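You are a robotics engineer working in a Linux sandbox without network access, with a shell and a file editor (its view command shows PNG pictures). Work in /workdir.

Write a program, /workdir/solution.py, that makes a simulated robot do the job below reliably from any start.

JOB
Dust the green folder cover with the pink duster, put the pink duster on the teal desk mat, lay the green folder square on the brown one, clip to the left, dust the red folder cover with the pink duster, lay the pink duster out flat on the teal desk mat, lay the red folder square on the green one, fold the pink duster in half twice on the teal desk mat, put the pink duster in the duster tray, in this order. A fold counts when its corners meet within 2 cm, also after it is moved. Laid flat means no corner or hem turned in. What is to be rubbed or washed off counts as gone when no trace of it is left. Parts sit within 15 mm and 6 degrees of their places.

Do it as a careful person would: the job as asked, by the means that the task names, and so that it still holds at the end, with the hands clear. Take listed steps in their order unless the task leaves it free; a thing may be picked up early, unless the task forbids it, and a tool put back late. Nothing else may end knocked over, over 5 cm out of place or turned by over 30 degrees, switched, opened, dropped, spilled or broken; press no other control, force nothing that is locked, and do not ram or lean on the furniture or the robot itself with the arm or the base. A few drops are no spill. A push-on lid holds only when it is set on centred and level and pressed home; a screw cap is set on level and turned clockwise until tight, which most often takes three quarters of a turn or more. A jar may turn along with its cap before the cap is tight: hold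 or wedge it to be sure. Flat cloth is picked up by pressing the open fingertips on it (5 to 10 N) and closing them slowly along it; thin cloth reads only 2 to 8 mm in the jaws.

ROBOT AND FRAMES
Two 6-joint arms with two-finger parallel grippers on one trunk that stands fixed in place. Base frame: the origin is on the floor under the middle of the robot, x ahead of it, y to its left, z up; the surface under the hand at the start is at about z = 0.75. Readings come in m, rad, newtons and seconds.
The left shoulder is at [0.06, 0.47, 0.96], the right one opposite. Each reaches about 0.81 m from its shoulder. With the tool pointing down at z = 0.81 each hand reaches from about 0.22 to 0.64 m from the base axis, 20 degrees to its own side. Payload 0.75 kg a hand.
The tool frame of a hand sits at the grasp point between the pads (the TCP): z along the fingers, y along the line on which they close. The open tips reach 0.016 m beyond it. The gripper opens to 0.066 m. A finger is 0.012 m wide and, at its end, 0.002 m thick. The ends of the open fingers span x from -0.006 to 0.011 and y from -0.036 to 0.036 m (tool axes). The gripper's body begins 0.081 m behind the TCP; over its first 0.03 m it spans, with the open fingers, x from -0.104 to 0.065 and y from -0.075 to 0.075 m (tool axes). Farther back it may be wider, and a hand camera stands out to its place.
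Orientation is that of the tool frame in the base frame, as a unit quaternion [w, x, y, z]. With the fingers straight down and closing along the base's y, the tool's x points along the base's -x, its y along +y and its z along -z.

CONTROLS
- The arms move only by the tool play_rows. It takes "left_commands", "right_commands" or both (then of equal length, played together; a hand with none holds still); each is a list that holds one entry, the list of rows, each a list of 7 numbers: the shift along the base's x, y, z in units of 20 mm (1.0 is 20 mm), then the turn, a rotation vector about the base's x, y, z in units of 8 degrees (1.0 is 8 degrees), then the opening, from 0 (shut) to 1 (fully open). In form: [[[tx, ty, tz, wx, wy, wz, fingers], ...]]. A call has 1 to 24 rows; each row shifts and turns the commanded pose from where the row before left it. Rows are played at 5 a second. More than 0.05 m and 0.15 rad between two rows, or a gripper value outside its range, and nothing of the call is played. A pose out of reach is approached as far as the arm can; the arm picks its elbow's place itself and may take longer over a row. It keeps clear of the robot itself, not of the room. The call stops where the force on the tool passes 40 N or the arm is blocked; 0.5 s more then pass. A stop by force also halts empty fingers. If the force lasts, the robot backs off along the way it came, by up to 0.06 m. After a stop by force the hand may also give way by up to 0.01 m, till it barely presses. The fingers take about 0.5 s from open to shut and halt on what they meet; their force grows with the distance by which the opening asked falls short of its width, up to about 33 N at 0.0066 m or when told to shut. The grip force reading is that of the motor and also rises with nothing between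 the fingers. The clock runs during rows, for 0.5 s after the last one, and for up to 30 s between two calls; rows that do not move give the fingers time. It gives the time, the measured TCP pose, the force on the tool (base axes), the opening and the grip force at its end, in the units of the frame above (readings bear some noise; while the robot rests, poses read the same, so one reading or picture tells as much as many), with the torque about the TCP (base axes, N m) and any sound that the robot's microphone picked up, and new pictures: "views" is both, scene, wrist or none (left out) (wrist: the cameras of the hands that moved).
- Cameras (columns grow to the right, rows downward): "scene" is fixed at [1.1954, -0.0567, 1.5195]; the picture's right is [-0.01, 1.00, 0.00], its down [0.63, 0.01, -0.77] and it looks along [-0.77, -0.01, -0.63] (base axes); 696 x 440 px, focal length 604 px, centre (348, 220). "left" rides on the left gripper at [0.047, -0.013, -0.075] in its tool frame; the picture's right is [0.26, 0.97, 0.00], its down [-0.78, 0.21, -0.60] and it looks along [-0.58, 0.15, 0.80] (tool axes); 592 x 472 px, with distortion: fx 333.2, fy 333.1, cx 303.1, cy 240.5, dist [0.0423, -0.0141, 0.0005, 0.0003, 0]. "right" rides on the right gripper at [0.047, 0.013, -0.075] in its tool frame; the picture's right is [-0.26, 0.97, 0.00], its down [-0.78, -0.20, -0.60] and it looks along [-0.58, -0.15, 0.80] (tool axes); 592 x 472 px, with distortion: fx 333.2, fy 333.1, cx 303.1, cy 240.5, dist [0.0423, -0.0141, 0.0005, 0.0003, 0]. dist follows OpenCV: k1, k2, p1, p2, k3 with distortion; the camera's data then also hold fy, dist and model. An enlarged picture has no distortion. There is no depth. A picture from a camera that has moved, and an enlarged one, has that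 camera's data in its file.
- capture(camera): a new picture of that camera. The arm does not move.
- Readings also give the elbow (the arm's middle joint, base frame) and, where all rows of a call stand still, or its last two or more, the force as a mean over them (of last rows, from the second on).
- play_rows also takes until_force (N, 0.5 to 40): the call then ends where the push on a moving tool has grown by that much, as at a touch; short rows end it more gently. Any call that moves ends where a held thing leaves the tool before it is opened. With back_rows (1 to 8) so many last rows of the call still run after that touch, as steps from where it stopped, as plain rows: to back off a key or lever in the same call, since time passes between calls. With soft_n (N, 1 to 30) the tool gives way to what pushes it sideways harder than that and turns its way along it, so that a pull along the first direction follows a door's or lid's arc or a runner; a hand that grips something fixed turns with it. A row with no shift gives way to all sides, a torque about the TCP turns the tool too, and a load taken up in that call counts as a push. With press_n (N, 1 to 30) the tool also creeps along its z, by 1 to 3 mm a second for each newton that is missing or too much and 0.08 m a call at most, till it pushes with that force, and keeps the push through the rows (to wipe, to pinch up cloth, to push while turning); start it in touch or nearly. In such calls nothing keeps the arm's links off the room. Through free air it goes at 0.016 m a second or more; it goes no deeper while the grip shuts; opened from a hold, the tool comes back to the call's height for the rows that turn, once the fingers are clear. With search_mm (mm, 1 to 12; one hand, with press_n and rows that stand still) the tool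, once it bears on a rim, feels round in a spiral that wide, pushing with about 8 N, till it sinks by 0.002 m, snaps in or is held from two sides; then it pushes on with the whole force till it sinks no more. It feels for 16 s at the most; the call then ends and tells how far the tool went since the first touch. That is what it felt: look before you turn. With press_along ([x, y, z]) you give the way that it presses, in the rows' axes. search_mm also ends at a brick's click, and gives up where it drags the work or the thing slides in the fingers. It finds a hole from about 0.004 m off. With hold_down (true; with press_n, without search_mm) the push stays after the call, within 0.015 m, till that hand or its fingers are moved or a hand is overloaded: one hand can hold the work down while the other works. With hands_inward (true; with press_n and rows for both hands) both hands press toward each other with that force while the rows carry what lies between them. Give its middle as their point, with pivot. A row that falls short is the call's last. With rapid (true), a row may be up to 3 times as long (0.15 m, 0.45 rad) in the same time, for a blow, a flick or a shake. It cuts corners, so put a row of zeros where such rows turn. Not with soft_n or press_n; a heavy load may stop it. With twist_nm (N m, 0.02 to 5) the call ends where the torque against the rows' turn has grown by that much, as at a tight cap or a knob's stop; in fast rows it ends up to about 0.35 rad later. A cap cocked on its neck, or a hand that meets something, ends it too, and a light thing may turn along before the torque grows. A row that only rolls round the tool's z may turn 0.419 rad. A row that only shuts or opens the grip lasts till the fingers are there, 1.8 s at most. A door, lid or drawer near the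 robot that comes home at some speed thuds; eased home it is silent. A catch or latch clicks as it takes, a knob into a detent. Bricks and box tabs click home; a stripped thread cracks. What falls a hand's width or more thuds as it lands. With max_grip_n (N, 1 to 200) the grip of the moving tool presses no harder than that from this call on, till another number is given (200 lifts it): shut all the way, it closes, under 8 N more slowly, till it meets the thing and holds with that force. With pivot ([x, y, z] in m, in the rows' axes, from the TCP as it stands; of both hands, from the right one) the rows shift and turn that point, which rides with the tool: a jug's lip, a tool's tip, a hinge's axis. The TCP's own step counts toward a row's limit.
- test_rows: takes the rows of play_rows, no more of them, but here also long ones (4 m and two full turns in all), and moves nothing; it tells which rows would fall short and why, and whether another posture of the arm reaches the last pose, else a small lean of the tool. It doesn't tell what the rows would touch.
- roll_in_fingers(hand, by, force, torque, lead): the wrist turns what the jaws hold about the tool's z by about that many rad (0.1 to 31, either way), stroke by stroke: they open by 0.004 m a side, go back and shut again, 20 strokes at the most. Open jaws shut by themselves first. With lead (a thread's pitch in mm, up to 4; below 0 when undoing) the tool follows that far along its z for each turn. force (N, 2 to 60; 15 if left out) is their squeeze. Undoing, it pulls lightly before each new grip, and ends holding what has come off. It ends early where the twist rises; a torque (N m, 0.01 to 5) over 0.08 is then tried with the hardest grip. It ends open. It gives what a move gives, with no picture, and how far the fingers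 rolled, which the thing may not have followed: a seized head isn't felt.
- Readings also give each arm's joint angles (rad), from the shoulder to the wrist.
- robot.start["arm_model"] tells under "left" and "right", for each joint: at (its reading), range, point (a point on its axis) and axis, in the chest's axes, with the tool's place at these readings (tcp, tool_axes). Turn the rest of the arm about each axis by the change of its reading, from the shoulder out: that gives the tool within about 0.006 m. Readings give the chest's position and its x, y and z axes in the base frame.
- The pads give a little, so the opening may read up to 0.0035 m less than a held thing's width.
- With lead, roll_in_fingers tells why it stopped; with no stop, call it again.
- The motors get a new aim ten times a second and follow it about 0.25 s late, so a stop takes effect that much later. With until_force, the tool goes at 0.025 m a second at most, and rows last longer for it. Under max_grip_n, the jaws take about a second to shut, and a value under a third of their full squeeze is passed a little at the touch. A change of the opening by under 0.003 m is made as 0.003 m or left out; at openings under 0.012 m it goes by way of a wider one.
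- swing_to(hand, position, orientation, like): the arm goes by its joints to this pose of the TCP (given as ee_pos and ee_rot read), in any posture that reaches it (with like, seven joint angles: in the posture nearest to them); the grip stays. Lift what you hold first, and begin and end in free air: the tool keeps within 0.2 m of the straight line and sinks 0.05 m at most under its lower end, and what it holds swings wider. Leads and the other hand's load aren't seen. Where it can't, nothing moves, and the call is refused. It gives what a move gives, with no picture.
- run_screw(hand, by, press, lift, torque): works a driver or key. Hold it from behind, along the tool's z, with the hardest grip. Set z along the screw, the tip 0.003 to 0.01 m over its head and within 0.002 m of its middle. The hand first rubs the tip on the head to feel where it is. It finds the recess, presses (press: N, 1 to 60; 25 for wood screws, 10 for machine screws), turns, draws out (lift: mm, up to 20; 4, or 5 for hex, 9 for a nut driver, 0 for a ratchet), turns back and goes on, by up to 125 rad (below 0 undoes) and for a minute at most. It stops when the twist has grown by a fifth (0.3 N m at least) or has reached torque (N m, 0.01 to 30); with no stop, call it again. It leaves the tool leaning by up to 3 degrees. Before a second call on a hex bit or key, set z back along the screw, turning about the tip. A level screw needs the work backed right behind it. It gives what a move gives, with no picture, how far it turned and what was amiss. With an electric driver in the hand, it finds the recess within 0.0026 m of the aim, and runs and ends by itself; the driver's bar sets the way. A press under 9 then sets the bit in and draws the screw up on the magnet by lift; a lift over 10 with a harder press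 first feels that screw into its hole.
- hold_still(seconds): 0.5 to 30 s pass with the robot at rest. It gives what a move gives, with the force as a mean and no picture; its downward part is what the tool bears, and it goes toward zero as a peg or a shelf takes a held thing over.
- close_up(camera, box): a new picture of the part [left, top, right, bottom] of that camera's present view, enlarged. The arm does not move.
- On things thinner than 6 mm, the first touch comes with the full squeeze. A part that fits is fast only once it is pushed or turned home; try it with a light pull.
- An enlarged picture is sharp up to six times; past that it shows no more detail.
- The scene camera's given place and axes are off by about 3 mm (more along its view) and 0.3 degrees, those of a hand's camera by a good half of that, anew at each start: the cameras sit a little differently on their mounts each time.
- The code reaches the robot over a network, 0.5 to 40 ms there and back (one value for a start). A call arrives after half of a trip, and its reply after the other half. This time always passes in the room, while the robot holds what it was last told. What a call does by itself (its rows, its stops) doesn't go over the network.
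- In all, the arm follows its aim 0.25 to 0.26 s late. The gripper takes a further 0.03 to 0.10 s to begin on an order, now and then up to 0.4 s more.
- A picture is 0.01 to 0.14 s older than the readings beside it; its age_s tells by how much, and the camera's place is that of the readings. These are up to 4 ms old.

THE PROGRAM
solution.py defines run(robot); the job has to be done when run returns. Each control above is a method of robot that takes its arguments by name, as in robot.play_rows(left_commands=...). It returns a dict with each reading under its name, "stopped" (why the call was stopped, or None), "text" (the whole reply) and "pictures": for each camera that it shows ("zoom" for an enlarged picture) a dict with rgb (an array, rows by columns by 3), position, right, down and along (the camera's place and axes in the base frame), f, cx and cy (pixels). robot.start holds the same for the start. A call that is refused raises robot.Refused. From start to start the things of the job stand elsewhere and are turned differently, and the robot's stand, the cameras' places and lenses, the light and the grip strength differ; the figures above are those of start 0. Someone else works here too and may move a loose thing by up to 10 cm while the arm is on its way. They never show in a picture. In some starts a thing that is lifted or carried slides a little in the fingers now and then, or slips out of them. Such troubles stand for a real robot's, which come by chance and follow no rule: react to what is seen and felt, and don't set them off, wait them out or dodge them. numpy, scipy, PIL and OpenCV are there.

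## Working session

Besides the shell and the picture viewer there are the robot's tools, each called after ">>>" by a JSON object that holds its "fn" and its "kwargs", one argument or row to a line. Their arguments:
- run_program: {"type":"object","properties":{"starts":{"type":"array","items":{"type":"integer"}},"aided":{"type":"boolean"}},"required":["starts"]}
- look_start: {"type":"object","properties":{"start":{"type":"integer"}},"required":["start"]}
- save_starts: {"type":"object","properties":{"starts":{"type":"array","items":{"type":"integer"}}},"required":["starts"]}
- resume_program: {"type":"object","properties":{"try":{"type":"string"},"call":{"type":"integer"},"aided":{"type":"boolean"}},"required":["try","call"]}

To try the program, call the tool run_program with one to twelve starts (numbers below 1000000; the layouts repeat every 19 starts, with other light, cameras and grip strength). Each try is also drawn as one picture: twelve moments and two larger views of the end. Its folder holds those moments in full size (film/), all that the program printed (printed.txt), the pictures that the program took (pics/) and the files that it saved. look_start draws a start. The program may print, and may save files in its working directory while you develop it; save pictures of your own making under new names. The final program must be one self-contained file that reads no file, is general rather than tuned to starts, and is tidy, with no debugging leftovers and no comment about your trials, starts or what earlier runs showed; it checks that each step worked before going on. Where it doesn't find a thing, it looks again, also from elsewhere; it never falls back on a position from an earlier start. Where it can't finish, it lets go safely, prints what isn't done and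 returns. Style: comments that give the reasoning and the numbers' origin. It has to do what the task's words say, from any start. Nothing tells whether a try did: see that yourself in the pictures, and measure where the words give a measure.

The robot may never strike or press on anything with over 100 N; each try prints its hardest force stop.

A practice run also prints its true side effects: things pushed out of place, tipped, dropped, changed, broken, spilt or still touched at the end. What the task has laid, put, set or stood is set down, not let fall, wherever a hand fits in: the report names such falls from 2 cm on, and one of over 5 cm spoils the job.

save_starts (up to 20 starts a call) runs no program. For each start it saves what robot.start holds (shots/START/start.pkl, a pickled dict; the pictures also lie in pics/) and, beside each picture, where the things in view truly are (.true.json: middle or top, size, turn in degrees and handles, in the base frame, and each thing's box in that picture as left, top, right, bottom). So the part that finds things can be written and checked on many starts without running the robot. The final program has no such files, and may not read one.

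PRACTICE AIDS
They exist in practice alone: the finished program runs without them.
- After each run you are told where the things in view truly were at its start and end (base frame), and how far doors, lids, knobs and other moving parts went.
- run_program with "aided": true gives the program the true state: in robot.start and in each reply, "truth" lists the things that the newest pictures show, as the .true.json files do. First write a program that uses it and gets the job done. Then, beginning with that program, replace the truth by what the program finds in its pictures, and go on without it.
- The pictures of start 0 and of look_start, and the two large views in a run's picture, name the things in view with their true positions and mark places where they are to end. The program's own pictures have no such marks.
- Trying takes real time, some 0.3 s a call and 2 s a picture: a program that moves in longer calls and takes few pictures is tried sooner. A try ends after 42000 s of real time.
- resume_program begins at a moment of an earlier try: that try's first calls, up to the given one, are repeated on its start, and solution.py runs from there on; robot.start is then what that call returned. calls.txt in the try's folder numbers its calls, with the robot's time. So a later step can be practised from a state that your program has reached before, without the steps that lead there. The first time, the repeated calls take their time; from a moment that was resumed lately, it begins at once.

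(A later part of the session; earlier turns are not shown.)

```bash
cd /workdir && sed -n 360,700p dev/m_job.py; cat dev/x3.py; cat dev/m_dbg.py
```

```text
        cover = self.desk.find(colour, height)
        if not self.left.holding:
            self.take_near_corners()
        self.hold_aside()
        cover = self.desk.find(colour, height, cover)
        grey, rubbed = self.desk.greyness(cover), np.zeros(len(PATCHES), int)
        strokes, wary = self.whole_cover(), True
        for attempt in range(7):
            self.rub_along([cover.at(-0.10, 0.03, 0.26), cover.at(-0.10, 0.03, 0.20), cover.at(0, 0.03, 0.06), cover.at(0.03, 0.03, 0.025)], 0.04)
            skipped = wary and self.desk.has_moved(colour, cover)
            if not skipped:
                self.wipe(cover, strokes)
            self.hold_aside()
            was, cover = cover, self.desk.find(colour, height, cover)
            log("wiped", at=cover) #D
            shifted = np.linalg.norm(cover.middle - was.middle) > 0.008
            wary = shifted or not skipped
            if skipped:
                continue
            before, grey = grey, self.desk.greyness(cover)
            # The sheen on a clean cover changes evenly across it.
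            basis = np.c_[np.ones(len(PATCHES)), PATCHES]
            sheen = optimize.least_squares(lambda k: basis @ k - grey, [np.median(grey), 0, 0], loss="cauchy", f_scale=0.01).x
            stands_out, gave_off = grey - basis @ sheen > 0.022, before - grey > 0.022
            note_dust(before, grey, grey - basis @ sheen) #D
            if rubbed.min() == 0:
                # After a pass over the whole cover all of it must have changed, and most be as clean as the rest.
                if (gave_off.mean() < 0.8 or stands_out.mean() > 0.2 or shifted) and attempt < 2:
                    continue
                rubbed, left_over = rubbed + 1, stands_out
            else:
                # What stands out after two scrubs that took nothing off is a shadow or a stain.
                left_over = gave_off & (rubbed > 1) | stands_out & (rubbed < 3)
            if not left_over.any():
                return
            rubbed += left_over
            strokes = [self.scrub(spot) for spot in PATCHES[left_over] for _ in range(2)]
        raise Failed(f"dust is left on the {colour} cover")

    # -- folding

    def first_fold(self):
        """Hang the duster from its near hem, lay its free half down going outward, and come back over it.
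        Returns the near corners of the strip."""
        self.take_near_corners()
        # The right hand takes the strip's left end next. The farther left the mat lies,
        # the more that end is shifted and turned toward it.
        mat, length = self.desk.mat, DUSTER_LENGTH - BITE
        far = ramp(mat.middle[1], -0.19, -0.11)
        hem = Pose(*mat.at(-0.118 + 0.022 * far, np.clip(-0.16 - mat.middle[1], -0.03, 0.03) - 0.012 * far), mat.yaw + np.radians(18) * far)
        ends = self.hem_ends(hem)

        def go(way, step=0.025, **options):
            travel(ends, [hem.ahead * out + Z * up for out, up in way], step, **options)

        travel([(hand, hand.aim, hand.aim_rot) for hand in self.hands], [0.10 * Z], 0.035)
        go([(0.02, length + 0.07), (-0.04, length + 0.06)], 0.035)
        go([(-0.04, length + 0.025), (0, length), (0.54 * length, 0.72 * length), (0.78 * length, 0.44 * length), (0.82 * length, 0.32 * length)])
        go([(0.55 * length, 0.4 * length), (BITE + 0.04, 0.075), (BITE + 0.008, 0.045)], views="wrist")
        guesses = [hem.at(-0.023, side * DUSTER_WIDTH / 2, CLOTH_TOP - MAT_TOP) for side in (1, -1)]
        corners = self.corners_from_hands(guesses, 0.035)
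        note_corners("bottom", corners, (3, 2)) #D
        note_corners("guess", guesses, (3, 2), False) #D
        if any(corner is None for corner in corners) or abs(np.linalg.norm(corners[0] - corners[1]) - DUSTER_WIDTH) > 0.02:
            raise Failed("the duster's lower half does not lie flat")
        # The top layer comes to lie inside the second fold, which pushes its left end out by 19 mm
        # (pi times the cloth's thickness); so it is laid a little to the right.
        across = level(corners[0] - corners[1])
        middle = (corners[0] + corners[1]) / 2 + np.cross(across, Z) * (BITE - 0.011) + across * PRE
        goals = [(hand, at_height(middle + side * across * SPAN / 2, MAT_TOP + 0.013), rot) for (hand, _, rot), side in zip(ends, (1, -1))]
        steer(*[(hand, tip + 0.012 * Z, rot) for hand, tip, rot in goals])
        steer(*goals, step=0.008)
        log("placed", [Goal(*g[:2]) for g in goals]) #D
        let_go(self.hands, -hem.ahead, BITE + 0.009)
        log("fold1", wrist=self.hands) #D
        park(*self.hands)
        return corners

    def second_fold(self, corners):
        """Take the strip's left end, both layers, and lay it on the right end.
        Returns the place of the four corners and the direction from them to the new fold."""
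        hand = self.right
        for attempt in range(4):
            across = level(corners[0] - corners[1])
            ahead = np.cross(across, Z)
            seen = [self.desk.corner(at_height(corner, z), -ahead, side * across, z - MAT_TOP)
                    for corner, side, z in zip(corners, (1, -1), (0.762, 0.766))]
            note_corners("strip top", seen, (0, 1)) #D
            note_corners("strip bottom", seen, (3, 2), False) #D
            if any(corner is None for corner in seen):
                raise Failed("the folded duster is not where it was laid")
            corners = seen
            bite = Bite(hand, corners[0] + ahead * E2, -across, azimuth(ahead), D2, 0.006, LEAN2)
            hover([bite])
            pinch([bite], PRESS2, FOLLOW2)
            # Two layers read 4 to 6.5 mm in the jaws, the top one alone 3.4 mm at most, and a doubled edge 9 mm.
            if 0.0036 < hand.width < 0.0075 + 0.006 * (attempt > 1):
                break
            put_back([bite])
        else:
            raise Failed("the folded duster's end could not be picked up")
        hand.holding = True
        # The strip is dragged left, which straightens it and brings the fold within easy reach of the left hand.
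        drag = max(min(-0.175, self.desk.mat.middle[1]) - corners[1][1], 0.03)
        halfway, rot = (turn(ahead, np.radians(LEAN2 + lean)) @ bite.rot for lean in (10, TURN2))
        lifted = bite.tip + across * (drag - 0.043) + 0.13 * Z
        play(hand.path().to(lifted, halfway, step=0.025))
        expected = corners[1] + across * drag + ahead * ((hand.tip - lifted) @ ahead) / 2
        corner = self.desk.corner(expected, -ahead, -across, 0.011, 0.025, on_mat=True)
        note_corners("dragged top", [corner, expected], (1, 1)) #D
        note_corners("dragged bottom", [corner, expected], (2, 2), False) #D
        # Dragged lengthwise, the strip keeps to its line; where the hand hides the corner, that will do.
        if corner is None or abs((corner - expected) @ ahead) > 0.012:
            corner = expected
        end = at_height(corner + ahead * (E2 + AIM2[0]) + across * (D2 - 0.010 + AIM2[1]), MAT_TOP + 0.024)
        travel([(hand, end, rot)], [across * 0.11 + 0.11 * Z, across * 0.045 + 0.076 * Z, across * 0.022 + 0.036 * Z])
        log("over", wrist=True) #D
        steer((hand, end + 0.012 * Z, rot))
        steer((hand, end, rot), step=0.008)
        log("placed", [Goal(hand, end)], wrist=True) #D
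        let_go([hand], -across, D2 + 0.012)
        inspect(self, hand, corner, across) #D
        park(hand)
        log("fold2") #D
        return corner, across

    def fold_twice(self):
        self.packet = self.second_fold(self.first_fold())

    def into_tray(self, near):
        """Take the packet by its fold and draw it over the tray's wall. It stays nearly flat all the way;
        hung up, its layers would fan out."""
        corner, across = self.packet
        hand, ahead = self.left, np.cross(across, Z)
        tray = self.desk.find("pale", TRAY_TOP, near)
        fold = at_height(corner + ahead * E4 + across * 0.150, 0.768)
        for attempt in range(4):
            hover([Bite(hand, fold, -across, azimuth(ahead), D4, 0.008, LEAN4)])
            view = hand.view()
            offset, clarity = find_hem(view, likeness(view, "pale"), fold, across, 0.03, 0.0)
            note("# spine", round(offset * 1000), round(clarity, 2)) #D
            if clarity < 0.35:
                raise Failed("the folded duster is not where it was laid")
            fold = fold + offset * across
            bite = Bite(hand, fold, -across, azimuth(ahead), D4, 0.008, LEAN4)
            pinch([bite], PRESS4, FOLLOW4)
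            if hand.width > 0.006:
                break
            put_back([bite])
        else:
            raise Failed("the folded duster could not be picked up")
        hand.holding = True
        # The packet goes as straight as the tray's length allows.
        station = np.clip(tray.local(fold)[0], -0.04, 0.04)
        rot = turn(Z, tray.yaw - np.radians(azimuth(ahead))) @ bite.rot
        path = hand.path().to(at_height(hand.tip + 0.02 * across, DRAG_Z + 0.01), step=0.02)
        play(path.to(at_height(tray.at(station, -0.12), DRAG_Z), rot, step=0.025))
        log("wall", at=tray, cloth=True) #D
        play(hand.path().to(at_height(tray.at(station, -0.02), DRAG_Z - 0.005), step=0.015).to(at_height(tray.at(station, 0.035), 0.80), step=0.012))
        steer((hand, at_height(tray.at(station, 0.052), TABLE_TOP + 0.026), rot), step=0.008)
        log("in", at=tray, cloth=True) #D
        let_go([hand], tray.left, 0.030)
        park(hand)
        log("end", at=tray, cloth=True) #D


# ----------------------------------------------------------------------------- the folders

SLOPE, CARRY_SLOPE, SKEW, FOLDER_BITE = np.radians(35), np.radians(20), np.radians(8), 0.033
OVERHANG = 0.052        # a folder is set down this far to the right, which leaves the lower finger 2 cm of room


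def tab_grip(folder, share, station=-0.017):
    """Tip, orientation and snug opening of the right hand on a folder's tab. At share 0 the folder lies flat
    and the hand slopes, so that its body clears the desk. Toward share 1 the folder is raised about its
    spine and the hand flattens until the jaws lie along it. The hand is skewed a little for reach."""
    raised, slope = share * CARRY_SLOPE, SLOPE + share * (CARRY_SLOPE - SLOPE)
    spine = folder.at(station, FOLDER_SIZE[1] / 2, -FOLDER_THICKNESS)
    edge = spine + turn(folder.ahead, -raised) @ (Z * FOLDER_THICKNESS / 2 - folder.left * (FOLDER_SIZE[1] + TAB))
    wedge, sloped = FOLDER_BITE * np.tan(slope - raised), turn(folder.ahead, -slope)
    tip = edge + sloped @ (FOLDER_BITE * (folder.left + np.tan(SKEW) * folder.ahead) + Z * wedge / 2)
    return tip, sloped @ folder.axes @ turn(Z, -SKEW) @ pointing(0, 90, 90), FOLDER_THICKNESS + wedge


def to_right(folder, distance):
    return Pose(*folder.at(0, -distance), folder.yaw)


def push(hand, point, direction, distance, rot, opening):
    """Push a folder by that point of its top edge with the fingertips. They first feel how high its top is,
    so that they keep to the upper half of its edge and off what lies beneath."""
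    top = point + direction * 0.07
    play(hand.path().to(top + 0.11 * Z, rot, opening).to(top + 0.035 * Z, rot, step=0.025))
    steer((hand, top + 0.012 * Z, rot))
    steer((hand, top - 0.006 * Z, rot), step=0.008)
    point = point + Z * (np.clip(hand.tip[2] - top[2], -0.007, 0.007) - 0.006)
    start = point - direction * 0.030
    play(hand.path().to(top + 0.04 * Z, step=0.025).to(start + 0.04 * Z, step=0.025))
    steer((hand, start + 0.014 * Z, rot))
    steer((hand, start + 0.003 * Z + 0.008 * direction, rot), step=0.008)
    # The finger's side is 7 mm from its middle.
    for pushed in [-0.004, *np.linspace(0, distance, 2 + int(distance / 0.02))[1:]]:
        steer((hand, point + direction * (pushed - 0.007), rot), step=0.010)
    play(hand.path().by(-direction * 0.03 + 0.01 * Z, step=0.015).by(0.11 * Z))


class Folders:
    """Takes the folders off the tray and lays them on the stack."""

    def __init__(self, desk):
        self.desk, self.left, self.right = desk, desk.left, desk.right
        self.stack_top = self.tray = self.taken_from = None

    def slide_out(self, colour, folder, distance, hold_tray):
        """Push the folder by its spine until a finger fits under its tab. The tray is light and may go along
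        with a folder that lies right on it, so the right hand's lower fingertip stands against its wall."""
        tip, rot, snug = tab_grip(folder, 0, -0.05)
        pusher = pointing(np.degrees(folder.yaw) - 90)
        paths = [self.left.path().to(folder.at(-0.05, 0.15, 0.20), pusher, JAW)]
        up = rot[:, 1] * np.sign(rot[2, 1])
        block = folder.at(-0.05, -FOLDER_SIZE[1] / 2 - TAB - 0.005, -FOLDER_THICKNESS - 0.023) + up * JAW / 2
        if hold_tray:
            paths.append(self.right.path().to(block - 0.05 * folder.left + 0.10 * Z, rot, JAW).to(block - 0.03 * folder.left + 0.025 * Z, rot, step=0.025))
        play(*paths)
        if self.desk.has_moved(colour, folder):
            raise Failed(f"the {colour} folder was moved")
        if hold_tray:
            steer((self.right, block - 0.012 * folder.left + 0.006 * Z, rot))
            steer((self.right, block, rot), step=0.008)
        push(self.left, folder.at(0, FOLDER_SIZE[1] / 2), -folder.left, distance, pusher, JAW)
        log("slid", at=folder) #D
        if hold_tray:
            play(self.right.path().by(-0.07 * folder.left + 0.02 * Z, step=0.015))
        park(self.left, self.right)

    def pick(self, colour, folder):
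        hand = self.right
        tip, rot, snug = tab_grip(folder, 0)
        back = -rot[:, 2]
        play(hand.path().to(tip + 0.10 * back + 0.07 * Z, rot, snug + 0.022).to(tip + 0.10 * back, rot, step=0.025))
        if self.desk.has_moved(colour, folder):
            raise Failed(f"the {colour} folder was moved")
        steer((hand, tip + 0.06 * back, rot), step=0.015)
        steer((hand, tip + 0.02 * back, rot), step=0.012)
        steer((hand, tip, rot), step=0.010)
        log("tab", at=folder) #D
        path, lag = hand.path().to(grip=snug, rows=2), np.clip(hand.aim - hand.tip, -0.012, 0.012)
        for share in np.linspace(0, 1, 8)[1:]:
            tip, rot, snug = tab_grip(folder, share)
            path.to(tip + lag + 0.010 * Z, rot, snug - 0.004, step=0.015)
        self.taken_from = folder
        play(path.to(grip=0).to(rows=3), max_grip_n=200)
        log("raised", at=folder) #D
        if not 0.009 < hand.width < 0.020:
            raise Failed(f"the {colour} folder is not in the jaws")
        hand.holding = True
        play(hand.path().by(0.055 * Z - 0.015 * folder.left, step=0.02))

    def put(self, place):
        """Set the spine down first, then lower the tab, which ends overhanging, with the lower finger free."""
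        hand = self.right
        tip, rot, snug = tab_grip(place, 1)
        play(hand.path().to(at_height(tip, max(hand.aim[2], tip[2] + 0.08)), rot, step=0.03))
        log("carried", at=place) #D
        steer((hand, tip + 0.04 * Z, rot), step=0.015)
        path, lag = hand.path(), np.clip(hand.aim - hand.tip, -0.012, 0.012)
        play(path.to(tip + lag + 0.002 * Z, rot, step=0.008))
        hand.holding, self.taken_from = False, None
        path = hand.path()
        for share in np.linspace(1, 0, 8)[1:]:
            tip, rot, snug = tab_grip(place, share)
            path.to(tip + lag, rot, snug + 0.006, step=0.012)
        play(path)
        if hand.tip[2] > tip[2] + 0.016:
            # The lower finger has landed on the stack: lift it off and come down farther out.
            play(hand.path().to(hand.tip + 0.02 * Z, step=0.015).by(-0.03 * place.left, step=0.012))
            tip = tip - 0.025 * place.left
        steer((hand, tip + 0.004 * rot[:, 1] * np.sign(rot[2, 1]), rot))
        log("lowered", at=place) #D
        play(hand.path().to(grip=snug + 0.020, rows=2).by(-0.05 * place.left, step=0.012).by(0.10 * Z - 0.01 * place.left))
        park(hand)

    def square(self, colour, place):
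        """Push the folder by its edges until it lies on its place."""
        folder = self.desk.find(colour, place.middle[2], to_right(place, OVERHANG))
        extra = {}      # for each way of pushing, by how much it has fallen short
        for attempt in range(9):
            log("square", at=place) #D
            ahead, left, _ = folder.local(place.middle)
            twist = place.yaw - folder.yaw
            if np.hypot(ahead, left) > 0.13:
                raise Failed(f"the {colour} folder is not on the stack")
            # Well inside the 15 mm and 6 degrees allowed, which leaves room for the camera's error.
            slack = 1.0 if attempt < 4 else 1.6
            if np.hypot(ahead, left) < 0.006 * slack and abs(twist) < np.radians(2.4) * slack:
                return folder
            if abs(ahead) > abs(left) + 0.12 * abs(twist):
                way, direction = ("ahead", np.sign(ahead)), np.sign(ahead) * folder.ahead
                point, distance = folder.middle - direction * FOLDER_SIZE[0] / 2, abs(ahead)
                rot, opening = pointing(np.degrees(folder.yaw)), JAW
            else:
                # A push off the middle turns the folder; 0.027 m2 is its gyration about the pushed edge.
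                # The step at the tab's end is avoided.
                station = np.clip(0.027 * twist / (left or 1e-6), -0.14, 0.14)
                station = max(station, 0.016) if station > -0.004 else min(station, -0.024)
                distance = left + station * twist
                way, direction = ("left", np.sign(distance)), np.sign(distance) * folder.left
                tab = TAB if station < 0 < distance else 0.0
                point, distance = folder.at(station, 0) - direction * (FOLDER_SIZE[1] / 2 + tab), abs(distance)
                rot, opening = pointing(np.degrees(folder.yaw) + 90), 0.0
            push(self.right, point, direction, max(distance + extra.get(way, 0), 0.001), rot, opening)
            park(self.right)
            pushed, folder = folder.local(point), self.desk.find(colour, place.middle[2], folder.moved(*(direction * distance)[:2]))
            extra[way] = extra.get(way, 0) + np.clip(distance - (folder.at(*pushed) - point) @ direction, -0.005, 0.005)
        raise Failed(f"the {colour} folder does not lie square")

    def stack(self, colour, height, onto, onto_height):
        """Lay the folder on the top of the stack. Called again, it goes on from where the folder then is."""
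        if self.stack_top is None:
            self.stack_top = self.desk.find(onto, onto_height, self.desk.mat.moved(0, -0.335))
        folder = self.desk.find(colour, height)
        if np.linalg.norm((folder.middle - self.stack_top.middle)[:2]) > 0.15:
            if self.tray is None:
                self.tray = to_right(folder, -0.012)
            # At first the green folder overhangs the red one by 28 mm and the red one lies flush with the tray.
            # Far folders are slid farther, until the right hand reaches the tab.
            for distance in np.arange(0.038 if colour == "red" else 0.027, 0.064, 0.004):
                tip, rot, _ = tab_grip(to_right(folder, distance), 0)
                if spare_reach(tip - (TIP + HAND) * rot[:, 2] - SHOULDER[RIGHT]) > 0.004:
                    break
            self.slide_out(colour, folder, distance, colour == "red")
            self.stack_top = self.desk.find(onto, onto_height, self.stack_top)
            self.pick(colour, self.desk.find(colour, height, to_right(folder, distance)))
            self.put(to_right(self.stack_top.moved(0, 0, z=FOLDER_THICKNESS), OVERHANG))
            log_under(self, onto) #D
        self.stack_top = self.square(colour, self.stack_top.moved(0, 0, z=FOLDER_THICKNESS))


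def run(robot):
    desk=Desk(robot,Hand(robot,LEFT),Hand(robot,RIGHT)); j=G['job']=Duster(desk); f=Folders(desk); k=layout(robot)
    globals().update({0:{},1:dict(LEAN2=20,PAT=True),2:dict(D2=.032,LEAN2=18),3:dict(FOLLOW2=1.3,PAT=True),4:dict(LEAN2=20,D2=.032,WIPE=.003),5:dict(FOLLOW2=2.2,PAT=True),
      6:dict(LEAN2=13,PRESS2=11,PAT=True),9:dict(LEAN2=20,FOLLOW2=1.3),10:dict(PAT=True),11:dict(D2=.040,LEAN2=14,WIPE=.003),13:{},15:dict(PRESS2=4,PAT=True)}.get(k,{}))
    park(*j.hands); desk.find_mat()
    step(j.dust,'green',.813); step(j.lay_flat)
    if step(f.stack,'green',.813,'brown',.778):
        step(j.dust,'red',.799); step(j.lay_flat)
        step(f.stack,'red',.799,'green',.792)
    step(j.fold_twice) and step(j.into_tray,f.tray)


import time, pickle, sys, traceback
from collections import namedtuple
Goal=namedtuple('Goal','hand tip')
np.set_printoptions(precision=4,suppress=True,linewidth=200)
LOG=[]; G={}
def note(*a):
    with open('trace.txt','a') as f: print(*[str(x).replace(', ',' ') for x in a],file=f)
def mm(v): return np.round(np.asarray(v)*1000).astype(int).tolist()
def trace(h,l,options):
    s=h.side
    f=sys._getframe(2)
    while f.f_code.co_name in('to','by','play','steer','travel','go','rub_along'): f=f.f_back
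    extra=(l['stopped'] or '')[:90]+' '.join(x[:110] for x in l['text'].split('\n') if 'reach' in x or 'sound' in x or 'heard' in x)
    q=l[s+'_joint angles']
    note(f"{f.f_code.co_name[:10]}:{f.f_lineno} t={l['time_s']:.1f} {s[0]} {mm(h.tip)} e={mm(h.tip-h.aim)} ln={np.degrees(np.arccos(np.clip(-h.rot[2,2],-1,1))):.0f} F={np.round(h.force).astype(int).tolist()} w={h.width*1000:.1f} g={l[s+'_grasp_force']:.0f} {'q4=%.1f'%q[4] if abs(q[4])>1.7 else ''} {extra}")
def keep(tag,view,things):
    """saves a view with the truth, for offline tests"""
    n=G['n']=G.get('n',0)+1; v=copy.copy(view); name=f'v{n:03d}_{tag.split()[0]}_{view.hand or "scene"}'
    cv2.imwrite(name+'.png',np.clip(view.rgb[...,::-1],0,255).astype('u1')); v.rgb=None
    pickle.dump(dict(view=v.__dict__,truth=things,mat=G['job'].desk.mat and G['job'].desk.mat.__dict__,hands={h.side:(h.tip,h.rot,h.width) for h in G['job'].hands}),open(name+'.pkl','wb'))
def truth_now(tag,at=None,half=.22):
    j=G['job']; at=at or j.desk.mat
    r=j.desk.robot.close_up(camera='scene',box=j.desk.whole.box([at.at(u,v,w) for u in(-half,half) for v in(-half,half) for w in(0,.06)]))
    G['things']=T={t['name']:t for t in r.get('truth',[]) if 'centre' in t}
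    if 'own_corners' in T.get('pink duster',{}): G['o']=np.array(T['pink duster']['own_corners'])
    if 'teal desk mat' in T and j.desk.mat is not None and at is j.desk.mat and 'bias' not in G: G['bias']=(j.desk.mat.middle-T['teal desk mat']['centre'])*[1,1,0]; note('# bias',mm(G['bias']))
    return T
def show_cloth(tag,T):
    if 'own_corners' in T.get('pink duster',{}):
        o=G['o']; t=T['pink duster']; g=max(np.linalg.norm((a-b)[:2]) for a in o for b in o)
        note('##',tag,mm(o),t['lies_open'],t['top_z'],f'gap={g*1000:.0f}' if g<.1 else '')
def log(tag,bites=(),at=None,wrist=False,cloth=False):
    j=G['job']
    for b in bites: note('# off',tag,b.hand.side,mm(b.hand.tip-b.tip),'w',round(b.hand.width*1000,1))
    if tag in('down','low','lifted') and len(bites)>1: return
    T=truth_now(tag,at)
    for h in ([b.hand for b in bites] or [h for h in j.hands if h.holding] if wrist is True else wrist or []): keep(tag,h.view(),T)
    if at is None or cloth: show_cloth(tag,T)
    if at is not None:
        note('##',tag,*[f"{n[:5] if 'folder' in n else 'tray'}{mm(t['centre'])}{t['yaw']+90:.0f}/{t['tilt']}" for n,t in T.items() if 'yaw' in t and (n.endswith('folder') or 'duster tray' in n) and np.linalg.norm(np.array(t['centre'])[:2]-at.middle[:2])<.15])
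def note_corners(tag,corners,which,fresh=True):
    if fresh:
        T=truth_now(tag); show_cloth(tag.split()[0],T)
        if tag in('wrist','bottom'):
            for h in G['job'].hands: keep(tag,h.view(),T)
    if 'o' in G: note('# err',tag,*[None if c is None else mm((c-G['o'][k]-G.get('bias',0))[:2]) for c,k in zip(corners,which)])
def note_find(desk,how,colour,pose,share):
    note('## find',how,colour,mm(pose.middle),round(np.degrees(pose.yaw),1),round(share,2))
def inspect(j,hand,corner,across):
    T=truth_now('inspect',Pose(*corner,0)); show_cloth('released',T); ahead=np.cross(across,Z)
    play(hand.path().to(at_height(corner-.03*ahead+.02*across,.87),pointing(azimuth(ahead)),JAW),views='wrist'); keep('inspectA',hand.view(),T)
    if PAT:
        rot=pointing(azimuth(ahead)+90); p=at_height(corner+ahead*.058-across*.007,MAT_TOP+.003)
        play(hand.path().to(p-.04*across+.10*Z,rot,.06).to(p-.04*across+.035*Z,rot,step=.025))
        steer((hand,p-.04*across+.012*Z,rot)); steer((hand,p-.032*across,rot)); steer((hand,p-.012*across,rot),step=.008); steer((hand,p+.006*across,rot),step=.008)
        log('patted',[Goal(hand,p)],wrist=[hand]); play(hand.path().by(-.03*across,step=.015).by(.1*Z))
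PAT=False
def note_dust(before,after,res):
    for name,a in(('drop',before-after),('res',res)):
        note('# dust',name,'med',round(np.median(a),3),'min',round(a.min(),3),'max',round(a.max(),3),'grey',round(np.median(after),3))
    note('#    out',[(i//6,i%6,int(res[i]*1000),int((before-after)[i]*1000)) for i in np.flatnonzero(res>.015).tolist()][:14])
def log_under(f,onto):
    p,share=locate(f.desk.look_at(f.stack_top),onto,f.stack_top.middle[2],f.stack_top); note('# under',mm(p.middle-f.stack_top.middle),round(np.degrees(p.yaw-f.stack_top.yaw),1),round(share,2))
KEYS={(444,249):0,(444,271):1,(463,272):2,(436,216):3,(386,151):4,(399,188):5,(411,171):6,(458,252):7,(439,227):8,(451,164):9,(385,102):10,(504,257):11,(481,257):12,(499,256):13,(402,167):14,(439,226):15,(424,273):16,(491,262):17,(459,271):18}
def layout(robot):
    g=[t for t in robot.start['truth'] if t['name']=='green folder' and 'centre' in t][0]['centre']
    return min(KEYS.items(),key=lambda e:np.hypot(e[0][0]-g[0]*1000,e[0][1]-g[1]*1000))[1]
def step(f,*a):
    j=G['job']; note('###',f.__name__,a if f.__name__ in('stack','dust') else '')
    try: return f(*a) or True
    except Exception as e:
        note(traceback.format_exc()); print(f.__name__,repr(e)[:90])
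        for h in j.hands:
            h.holding=False
            try: play(h.path().to(grip=JAW,rows=3).by(-.08*level(h.rot[:,2])*(h.rot[2,2]>-.65)))
            except Failed: pass
        park(*j.hands)
```

```bash
cd /workdir && cat dev/m_see.py; cat dev/fake.py
```

```text
# ----------------------------------------------------------------------------- seeing

# Sizes (length along x, width along y) and heights of the things of the job, in m.
TABLE_TOP, MAT_TOP, CLOTH_TOP = 0.750, 0.754, 0.759
MAT_SIZE, FOLDER_SIZE, TRAY_SIZE = (0.33, 0.37), (0.365, 0.233), (0.29, 0.225)
FOLDER_THICKNESS, TAB, TRAY_TOP = 0.014, 0.011, 0.785
MAT_COLOUR = vec(69, 117, 111)          # in neutral light
DESK = (0.12, 0.90, -0.90, 0.55)        # the part of the desk that is searched: x and y ranges


class Pose:
    """Where a flat thing lies: its middle, at the height of its top, and its turn about z."""

    def __init__(self, x, y, z, yaw):
        self.middle, self.yaw = vec(x, y, z), yaw
        self.axes = turn(Z, yaw)
        self.ahead, self.left = self.axes[:, 0], self.axes[:, 1]

    def at(self, ahead, left, up=0.0):
        return self.middle + self.axes @ vec(ahead, left, up)

    def local(self, point):
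        return (point - self.middle) @ self.axes

    def moved(self, x, y, yaw=0.0, z=0.0):
        return Pose(*(self.middle + vec(x, y, z)), self.yaw + yaw)


class View:
    """A picture with its camera; tells where points of the base frame lie in it."""

    def __init__(self, picture, gain=1.0, hand=None):
        self.hand = hand
        self.rgb = np.float32(picture["rgb"] * np.asarray(gain))
        self.position = np.array(picture["position"], float)
        self.axes = np.array([picture["right"], picture["down"], picture["along"]], float)
        self.focal = vec(picture["f"], picture.get("fy", picture["f"]))
        self.centre = vec(picture["cx"], picture["cy"])
        self.dist = np.array(picture.get("dist", np.zeros(5)), float)

    def corrected(self, rotation=np.eye(3), about=np.zeros(3), shift=np.zeros(3)):
        """The same picture from a camera turned about a point and shifted."""
        view = copy.copy(self)
        view.position = about + rotation @ (self.position - about) + shift
        view.axes = self.axes @ rotation.T
        return view

    def pixels(self, points):
        local = (np.asarray(points) - self.position) @ self.axes.T
        flat = local[..., :2] / np.maximum(local[..., 2:], 1e-3)
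        square = np.minimum((flat**2).sum(-1, keepdims=True), 2.5)
        # The tangential terms shift a point by under half a pixel and are left out.
        return flat * (1 + self.dist[0] * square + self.dist[1] * square**2) * self.focal + self.centre - 0.5

    def sample(self, image, points):
        """Values of a picture-sized array at the points; NaN outside the picture."""
        uv = self.pixels(points)
        return ndimage.map_coordinates(image, [uv[..., 1], uv[..., 0]], order=1, cval=np.nan, output=np.float32)

    def box(self, points, margin=6):
        uv = self.pixels(points)
        size = self.rgb.shape[1::-1]
        low = np.clip(uv.min(0) - margin, 0, np.subtract(size, 40))
        high = np.clip(uv.max(0) + margin, low + 40, size)
        return [int(v) for v in (*low, *high)]


def ramp(value, low, high):
    return np.clip((value - low) / (high - low), 0, 1)


def likeness(view, colour):
    """How much each pixel has the colour, 0 to 1. Ratios of channels stand up to exposure and shade;
    the limits lie midway between the ratios of the things that have to be told apart."""
    r, g, b = np.moveaxis(cv2.GaussianBlur(view.rgb, (0, 0), 0.8) + 8, -1, 0)
    green_red, green_blue = np.log(g / r), np.log(g / b)
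    if colour == "teal":
        return ramp(green_red, 0.13, 0.36) * ramp(green_blue, 0.42, 0.28)
    if colour == "green":
        return ramp(green_red, 0.20, 0.45) * ramp(green_blue, 0.22, 0.34)
    if colour == "red":
        return ramp(-green_red, 0.55, 0.75) * ramp(green_blue, 0.45, 0.30) * ramp(r, 45, 70)
    if colour == "brown":
        return ramp(-green_red, 0.14, 0.24) * ramp(-green_red, 0.75, 0.60) * ramp(green_blue, 0.22, 0.34) * ramp(r, 70, 95)
    pale = ramp(np.minimum(r, b), 72, 108) * ramp(green_red, 0.30, 0.15) * ramp(green_blue, 0.34, 0.22)
    return pale * ramp(-green_red, 0.05, 0.11) * ramp(green_blue, 0.10, 0.04) if colour == "pink" else pale


def colour_gain(view, mat):
    """Factors for red, green and blue that take out a camera's cast, from the rim of the mat."""
    rim = mat.middle + (MAT_OUTLINE[0] - 0.008 * MAT_OUTLINE[1]) @ mat.axes.T
    rim = rim[view.sample(likeness(view, "teal"), rim) > 0.8]
    if len(rim) < 10:
        return 1.0
    return MAT_COLOUR / [np.median(view.sample(view.rgb[..., channel], rim)) for channel in range(3)]


class Plan:
    """A level grid in the base frame, to look at a picture from above."""

    def __init__(self, pose, x0, x1, y0, y1, cell):
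        self.cell = cell
        ahead, left = np.meshgrid(np.arange(x0, x1, cell), np.arange(y0, y1, cell), indexing="ij")
        self.local = np.stack([ahead, left, np.zeros_like(left)], -1)
        self.points = pose.middle + self.local @ pose.axes.T

    @classmethod
    def of_desk(cls, height, cell=0.004):
        return cls(Pose(0, 0, height, 0), *DESK, cell)


def largest_patch(mask):
    labels, count = ndimage.label(mask)
    return labels == 1 + np.bincount(labels.ravel())[1:].argmax() if count else mask


def outline(corners, spacing=0.008):
    """Points along a counter-clockwise polygon, with their outward normals."""
    corners = np.array([(*corner, 0.0) for corner in corners])
    points, normals = [], []
    for a, b in zip(corners, np.roll(corners, -1, 0)):
        count = max(1, int(np.linalg.norm(b - a) / spacing))
        points += [a + (b - a) * (i + 0.5) / count for i in range(count)]
        normals += [np.cross(unit(b - a), Z)] * count
    return np.array(points), np.array(normals)


def rectangle(length, width):
    return [(length / 2, -width / 2), (length / 2, width / 2), (-length / 2, width / 2), (-length / 2, -width / 2)]


MAT_OUTLINE = outline(rectangle(*MAT_SIZE))
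TRAY_OUTLINE = outline(rectangle(*TRAY_SIZE))
FOLDER_OUTLINE = outline(rectangle(*FOLDER_SIZE)[:3] + [
    (-FOLDER_SIZE[0] / 2, -FOLDER_SIZE[1] / 2 - TAB), (-0.008, -FOLDER_SIZE[1] / 2 - TAB), (0.002, -FOLDER_SIZE[1] / 2)])


def silhouette(view, pose, shape, thickness, stretch=(0, 0)):
    """A thing's outline in the base frame; on sides that face the camera it runs along the thing's foot."""
    points, normals = pose.middle + shape[0] * (1 + vec(*stretch, 0)) @ pose.axes.T, shape[1] @ pose.axes.T
    return points - thickness * Z * (((view.position - points) * normals).sum(1, keepdims=True) > 0), normals


def edge_contrast(view, image, pose, shape, gap, thickness):
    """Mean of inside less outside along a thing's silhouette; it peaks at the thing's true pose."""
    points, normals = silhouette(view, pose, shape, thickness)
    offsets = gap * vec(0.2, 0.6, 1.0)[:, None, None] * normals
    values = view.sample(image, np.array([points - offsets, points + offsets]))
    return np.nan_to_num(values[0] - values[1]).mean()


def climb(score, start, steps, gaps):
    """Maximise score(parameters, gap) by pattern search; the steps shrink with the gap."""
    best = np.array(start, float)
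    for gap in gaps:
        value = score(best, gap)
        for scale in (0.6, 0.3, 0.12):
            for _ in range(25):
                moves = np.diag(steps) * gap * scale
                trials = np.r_[best + moves, best - moves]
                values = np.array([score(trial, gap) for trial in trials])
                # Moving along all rising axes at once gets along ridges that no single axis follows.
                slope = values[:len(best)] - values[len(best):]
                joint = best + slope / (np.abs(slope).max() + 1e-12) @ moves
                trials, values = np.r_[trials, [joint]], np.r_[values, score(joint, gap)]
                if values.max() <= value + 1e-6:
                    break
                best, value = trials[values.argmax()], values.max()
    return best, value


def fit_pose(view, image, guess, shape, thickness, gaps=(0.016, 0.008, 0.004)):
    def score(change, gap):
        return edge_contrast(view, image, guess.moved(*change), shape, gap, thickness)

    change, value = climb(score, np.zeros(3), (1, 1, 6), gaps)
    return guess.moved(*change), value


def search_pose(view, image, height, size, shape, thickness, turns=range(-45, 46, 3)):
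    """Try the thing's outline all over the desk, then refine the best places."""
    plan = Plan.of_desk(height - thickness / 2)
    seen = view.sample(image, plan.points)
    known, seen = np.isfinite(seen).astype(np.float32), np.nan_to_num(seen)
    found = []
    for yaw in np.radians(turns):
        window = Plan(Pose(0, 0, 0, -yaw), -0.24, 0.2401, -0.24, 0.2401, plan.cell).points
        outside = np.maximum(np.abs(window[..., 0]) - size[0] / 2, np.abs(window[..., 1]) - size[1] / 2)
        kernel = np.where(np.abs(outside) < 0.018, -np.sign(outside), 0).astype(np.float32)
        match = cv2.filter2D(seen - 0.5 * known, -1, kernel, borderType=cv2.BORDER_CONSTANT)
        found.append((match.max(), Pose(*plan.points.reshape(-1, 3)[match.argmax(), :2], height, yaw)))
    found.sort(key=lambda entry: -entry[0])
    return max((fit_pose(view, image, pose, shape, thickness) for _, pose in found[:3]), key=lambda entry: entry[1])


# The open fingers as the right hand's camera sees them (pixels); the left hand's are their mirror image.
FINGERS = ([(0, 285), (190, 192), (205, 225), (155, 472), (0, 472)], [(405, 128), (606, 135), (606, 472), (580, 472), (405, 170)])


def without_fingers(image, side):
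    if side is None:
        return image
    mask = np.zeros(image.shape, np.uint8)
    for finger in map(np.array, FINGERS):
        cv2.fillPoly(mask, [(finger if side == RIGHT else (606, 0) + finger * (-1, 1)).astype(np.int32)], 1)
    return np.where(cv2.dilate(mask, np.ones((25, 25), np.uint8)), np.nan, image)


def find_edges(image, view, points, normals, reach):
    """For each outline point, the pixel along its normal where the image falls off most steeply."""
    uv = view.pixels(points)
    along = view.pixels(points + 0.001 * np.cross(Z, normals)) - uv
    across = along[:, ::-1] * (1, -1) / (np.linalg.norm(along, axis=1, keepdims=True) + 1e-12)
    across *= np.sign((across * (view.pixels(points + 0.001 * normals) - uv)).sum(1, keepdims=True))
    steps = np.arange(-reach - 3, reach + 4.0)
    line = uv[:, None] + steps[None, :, None] * across[:, None]
    profile = ndimage.map_coordinates(image, [line[..., 1], line[..., 0]], order=1, cval=np.nan)
    fall = np.nan_to_num(sum(profile[:, i:i - 6] - profile[:, 6 - i:len(steps) - i] for i in range(3))) / 3
    steps = steps[3:-3]
    best = (fall - 0.002 * np.abs(steps)).argmax(1)
    found = (fall[np.arange(len(best)), best] > 0.45) & ((points - view.position) @ view.axes[2] > 0.03)
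    weight = np.where(np.abs(steps - steps[best][:, None]) <= 2, np.maximum(fall - 0.3, 0), 0)
    offset = (weight * steps).sum(1) / (weight.sum(1) + 1e-9)
    return found, (uv + offset[:, None] * across)[found], across[found]


def fit_edges(model, image, doubt, reaches):
    """Parameters that bring an outline onto the edges in a picture, and which of its points then lie on one.
    model(parameters) gives the view, the points and their normals; doubt is how far each parameter may be
    from zero, and settles what the edges leave open. The edges are sought within ever fewer pixels."""
    change = np.zeros(len(doubt))
    for reach in reaches:
        found, edges, across = find_edges(image, *model(change), reach)

        def misfit(change):
            view, points, _ = model(change)
            return np.r_[((view.pixels(points[found]) - edges) * across).sum(1) / 2, change / doubt]

        fit = optimize.least_squares(misfit, change, loss="soft_l1" if reach > 6 else "cauchy", x_scale=doubt)
        change = fit.x
    found[found] = np.abs(fit.fun[:-len(doubt)]) < 0.75
    return change, found


def fit_camera(view, image, mat, about, doubt):
    """Turn about a point and shift of a camera that make it see the mat where that is,
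    and the number of outline points that agree."""
    def model(change):
        return view.corrected(turn(change[3:], 1), about, change[:3]), *silhouette(view, mat, MAT_OUTLINE, MAT_TOP - TABLE_TOP)

    change, found = fit_edges(model, image, np.repeat(doubt, 3), (45, 30, 16, 8, 5, 4))
    return turn(change[3:], 1), change[:3], found.sum()


def refine_pose(view, image, pose, shape, thickness, tilt_doubt):
    """The pose from the edges alone, and the share of the outline that is seen. The size may be off by
    the percent that the camera's place makes of it, and the camera may be tilted by about tilt_doubt."""
    def model(change):
        tilted = view.corrected(turn(vec(*change[5:], 0), 1), view.position)
        return tilted, *silhouette(view, pose.moved(*change[:3]), shape, thickness, change[3:5])

    change, found = fit_edges(model, image, vec(0.03, 0.03, 0.1, 0.006, 0.006, tilt_doubt, tilt_doubt), (20, 12, 7, 4))
    return pose.moved(*change[:3]), found.mean()


def lit_face(view, image, pose, size):
    """The likeness of a thing without its shaded sides, which have two thirds of its top's brightness."""
    brightness = cv2.GaussianBlur(view.rgb, (0, 0), 0.8).max(-1)
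    inside = Plan(pose, -0.4 * size[0], 0.4 * size[0], -0.4 * size[1], 0.4 * size[1], 0.01).points
    seen = view.sample(brightness, inside)[view.sample(image, inside) > 0.5]
    share = brightness / (np.median(seen) if len(seen) else 128)
    return image * ramp(share, 0.66, 0.86) * ramp(share, 1.45, 1.25)


def find_hem(view, image, point, outward, reach, thickness):
    """How far outward of the point the cloth ends, along 16 mm of its edge, and how clearly (0 to 1).
    The point is at the height of the cloth's top; an edge that faces the camera shows its foot."""
    point = point - thickness * Z * ((view.position - point) @ outward > 0)
    steps = np.arange(-reach - 0.004, reach + 0.004, 0.0005)
    grid = point + steps[:, None, None] * outward + np.linspace(-0.008, 0.008, 9)[:, None] * np.cross(Z, outward)
    fall = np.nan_to_num(np.correlate(view.sample(image, grid).mean(1), np.repeat([1, -1], 8) / 8))
    best = fall.argmax()
    return steps[best + 8] - 0.00025, fall[best]


def find_corner(view, image, guess, first, second, thickness=0.006, reach=0.03):
    """The corner of the cloth whose edges face those two ways, or None if it is not near the guess."""
    corner, clarity = guess, []
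    for outward, other, inset, within in ((first, second, reach + 0.005, reach), (second, first, 0.014, reach),
                                          (first, second, 0.014, 0.010), (second, first, 0.012, 0.006)):
        offset, fall = find_hem(view, image, corner - inset * other, outward, within, thickness)
        corner = corner + offset * outward
        clarity.append(fall)
    return corner if min(clarity[2:]) > 0.35 else None
# dry run of solution.py against a kinematic stand-in, only to catch coding errors and reach problems
import sys,pickle,json,os,glob,numpy as np
from scipy.spatial.transform import Rotation as Ro
sys.path.insert(0,'/workdir'); os.makedirs('/tmp/fake',exist_ok=True); os.chdir('/tmp/fake')
for f in glob.glob('*'): os.remove(f)
class Fake:
    class Refused(Exception): pass
    def __init__(s,n):
        s.start=pickle.load(open(f'/workdir/shots/{n}/start.pkl','rb')); s.start['truth']=sum([json.load(open(f'/workdir/shots/{n}/pics/000_{c}.true.json'))['things'] for c in('scene','left','right')],[])
        s.start['truth']+=[dict(name='duster tray',centre=list(np.array([t for t in s.start['truth'] if t['name']=='green folder' and 'centre' in t][0]['centre'])+[0,.012,0]),yaw=-90,tilt=0)]
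        s.r=dict(s.start); s.r.update(stopped=None,text='')
    def play_rows(s,left_commands=None,right_commands=None,**o):
        for h,c in(('left',left_commands),('right',right_commands)):
            if not c: continue
            assert 1<=len(c[0])<=24
            for row in c[0]:
                row=np.array(row); assert np.isfinite(row).all() and np.linalg.norm(row[:3])<=2.5 and np.linalg.norm(row[3:6])*np.radians(8)<=.15
                s.r[h+'_ee_pos']=list(s.r[h+'_ee_pos']+row[:3]*.02); q=np.array(s.r[h+'_ee_rot'])
                s.r[h+'_ee_rot']=list((Ro.from_rotvec(row[3:6]*np.radians(8))*Ro.from_quat(q[[1,2,3,0]])).as_quat()[[3,0,1,2]]); s.r[h+'_gripper_width']=max(row[6]*.066,.010)
                check(s,h)
        s.r['time_s']+=.5+.2*len((left_commands or right_commands)[0]); return dict(s.r)
    def capture(s,**k): return dict(s.r)
    def hold_still(s,**k): return dict(s.r)
    def close_up(s,**k): return dict(s.r,pictures={'zoom':s.start['pictures'][k['camera']]})
import solution
def check(s,h):
    q=s.r[h+'_ee_rot']; Rm=Ro.from_quat([q[1],q[2],q[3],q[0]]).as_matrix(); p=np.array(s.r[h+'_ee_pos']); j=solution.inverse(h,p,Rm)
    d=np.linalg.norm(p-solution.HAND*Rm[:,2]-solution.SHOULDER[h]); bad=[i for i in range(6) if not solution.JOINT_LOW[i]+.03<j[i]<solution.JOINT_HIGH[i]-.03]
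    if d>.597 or bad or abs(j[4])<.3:
        f=sys._getframe(); names=[]
        while f: names.append(f.f_code.co_name); f=f.f_back
        k=(h[0],([n for n in names if (hasattr(solution.Duster,n) or hasattr(solution.Folders,n) or n in('push','park','inspect')) and n!='rub_along']+['?'])[0],'far' if d>.597 else str(bad)); s.bad.setdefault(k,(np.round(p,2).tolist(),np.round(j,1).tolist()))
for n in sys.argv[1:]:
    f=Fake(int(n)); f.bad={}; solution.run(f); print(n,'t',round(f.r['time_s'])); [print('   ',k,v) for k,v in f.bad.items()]
```

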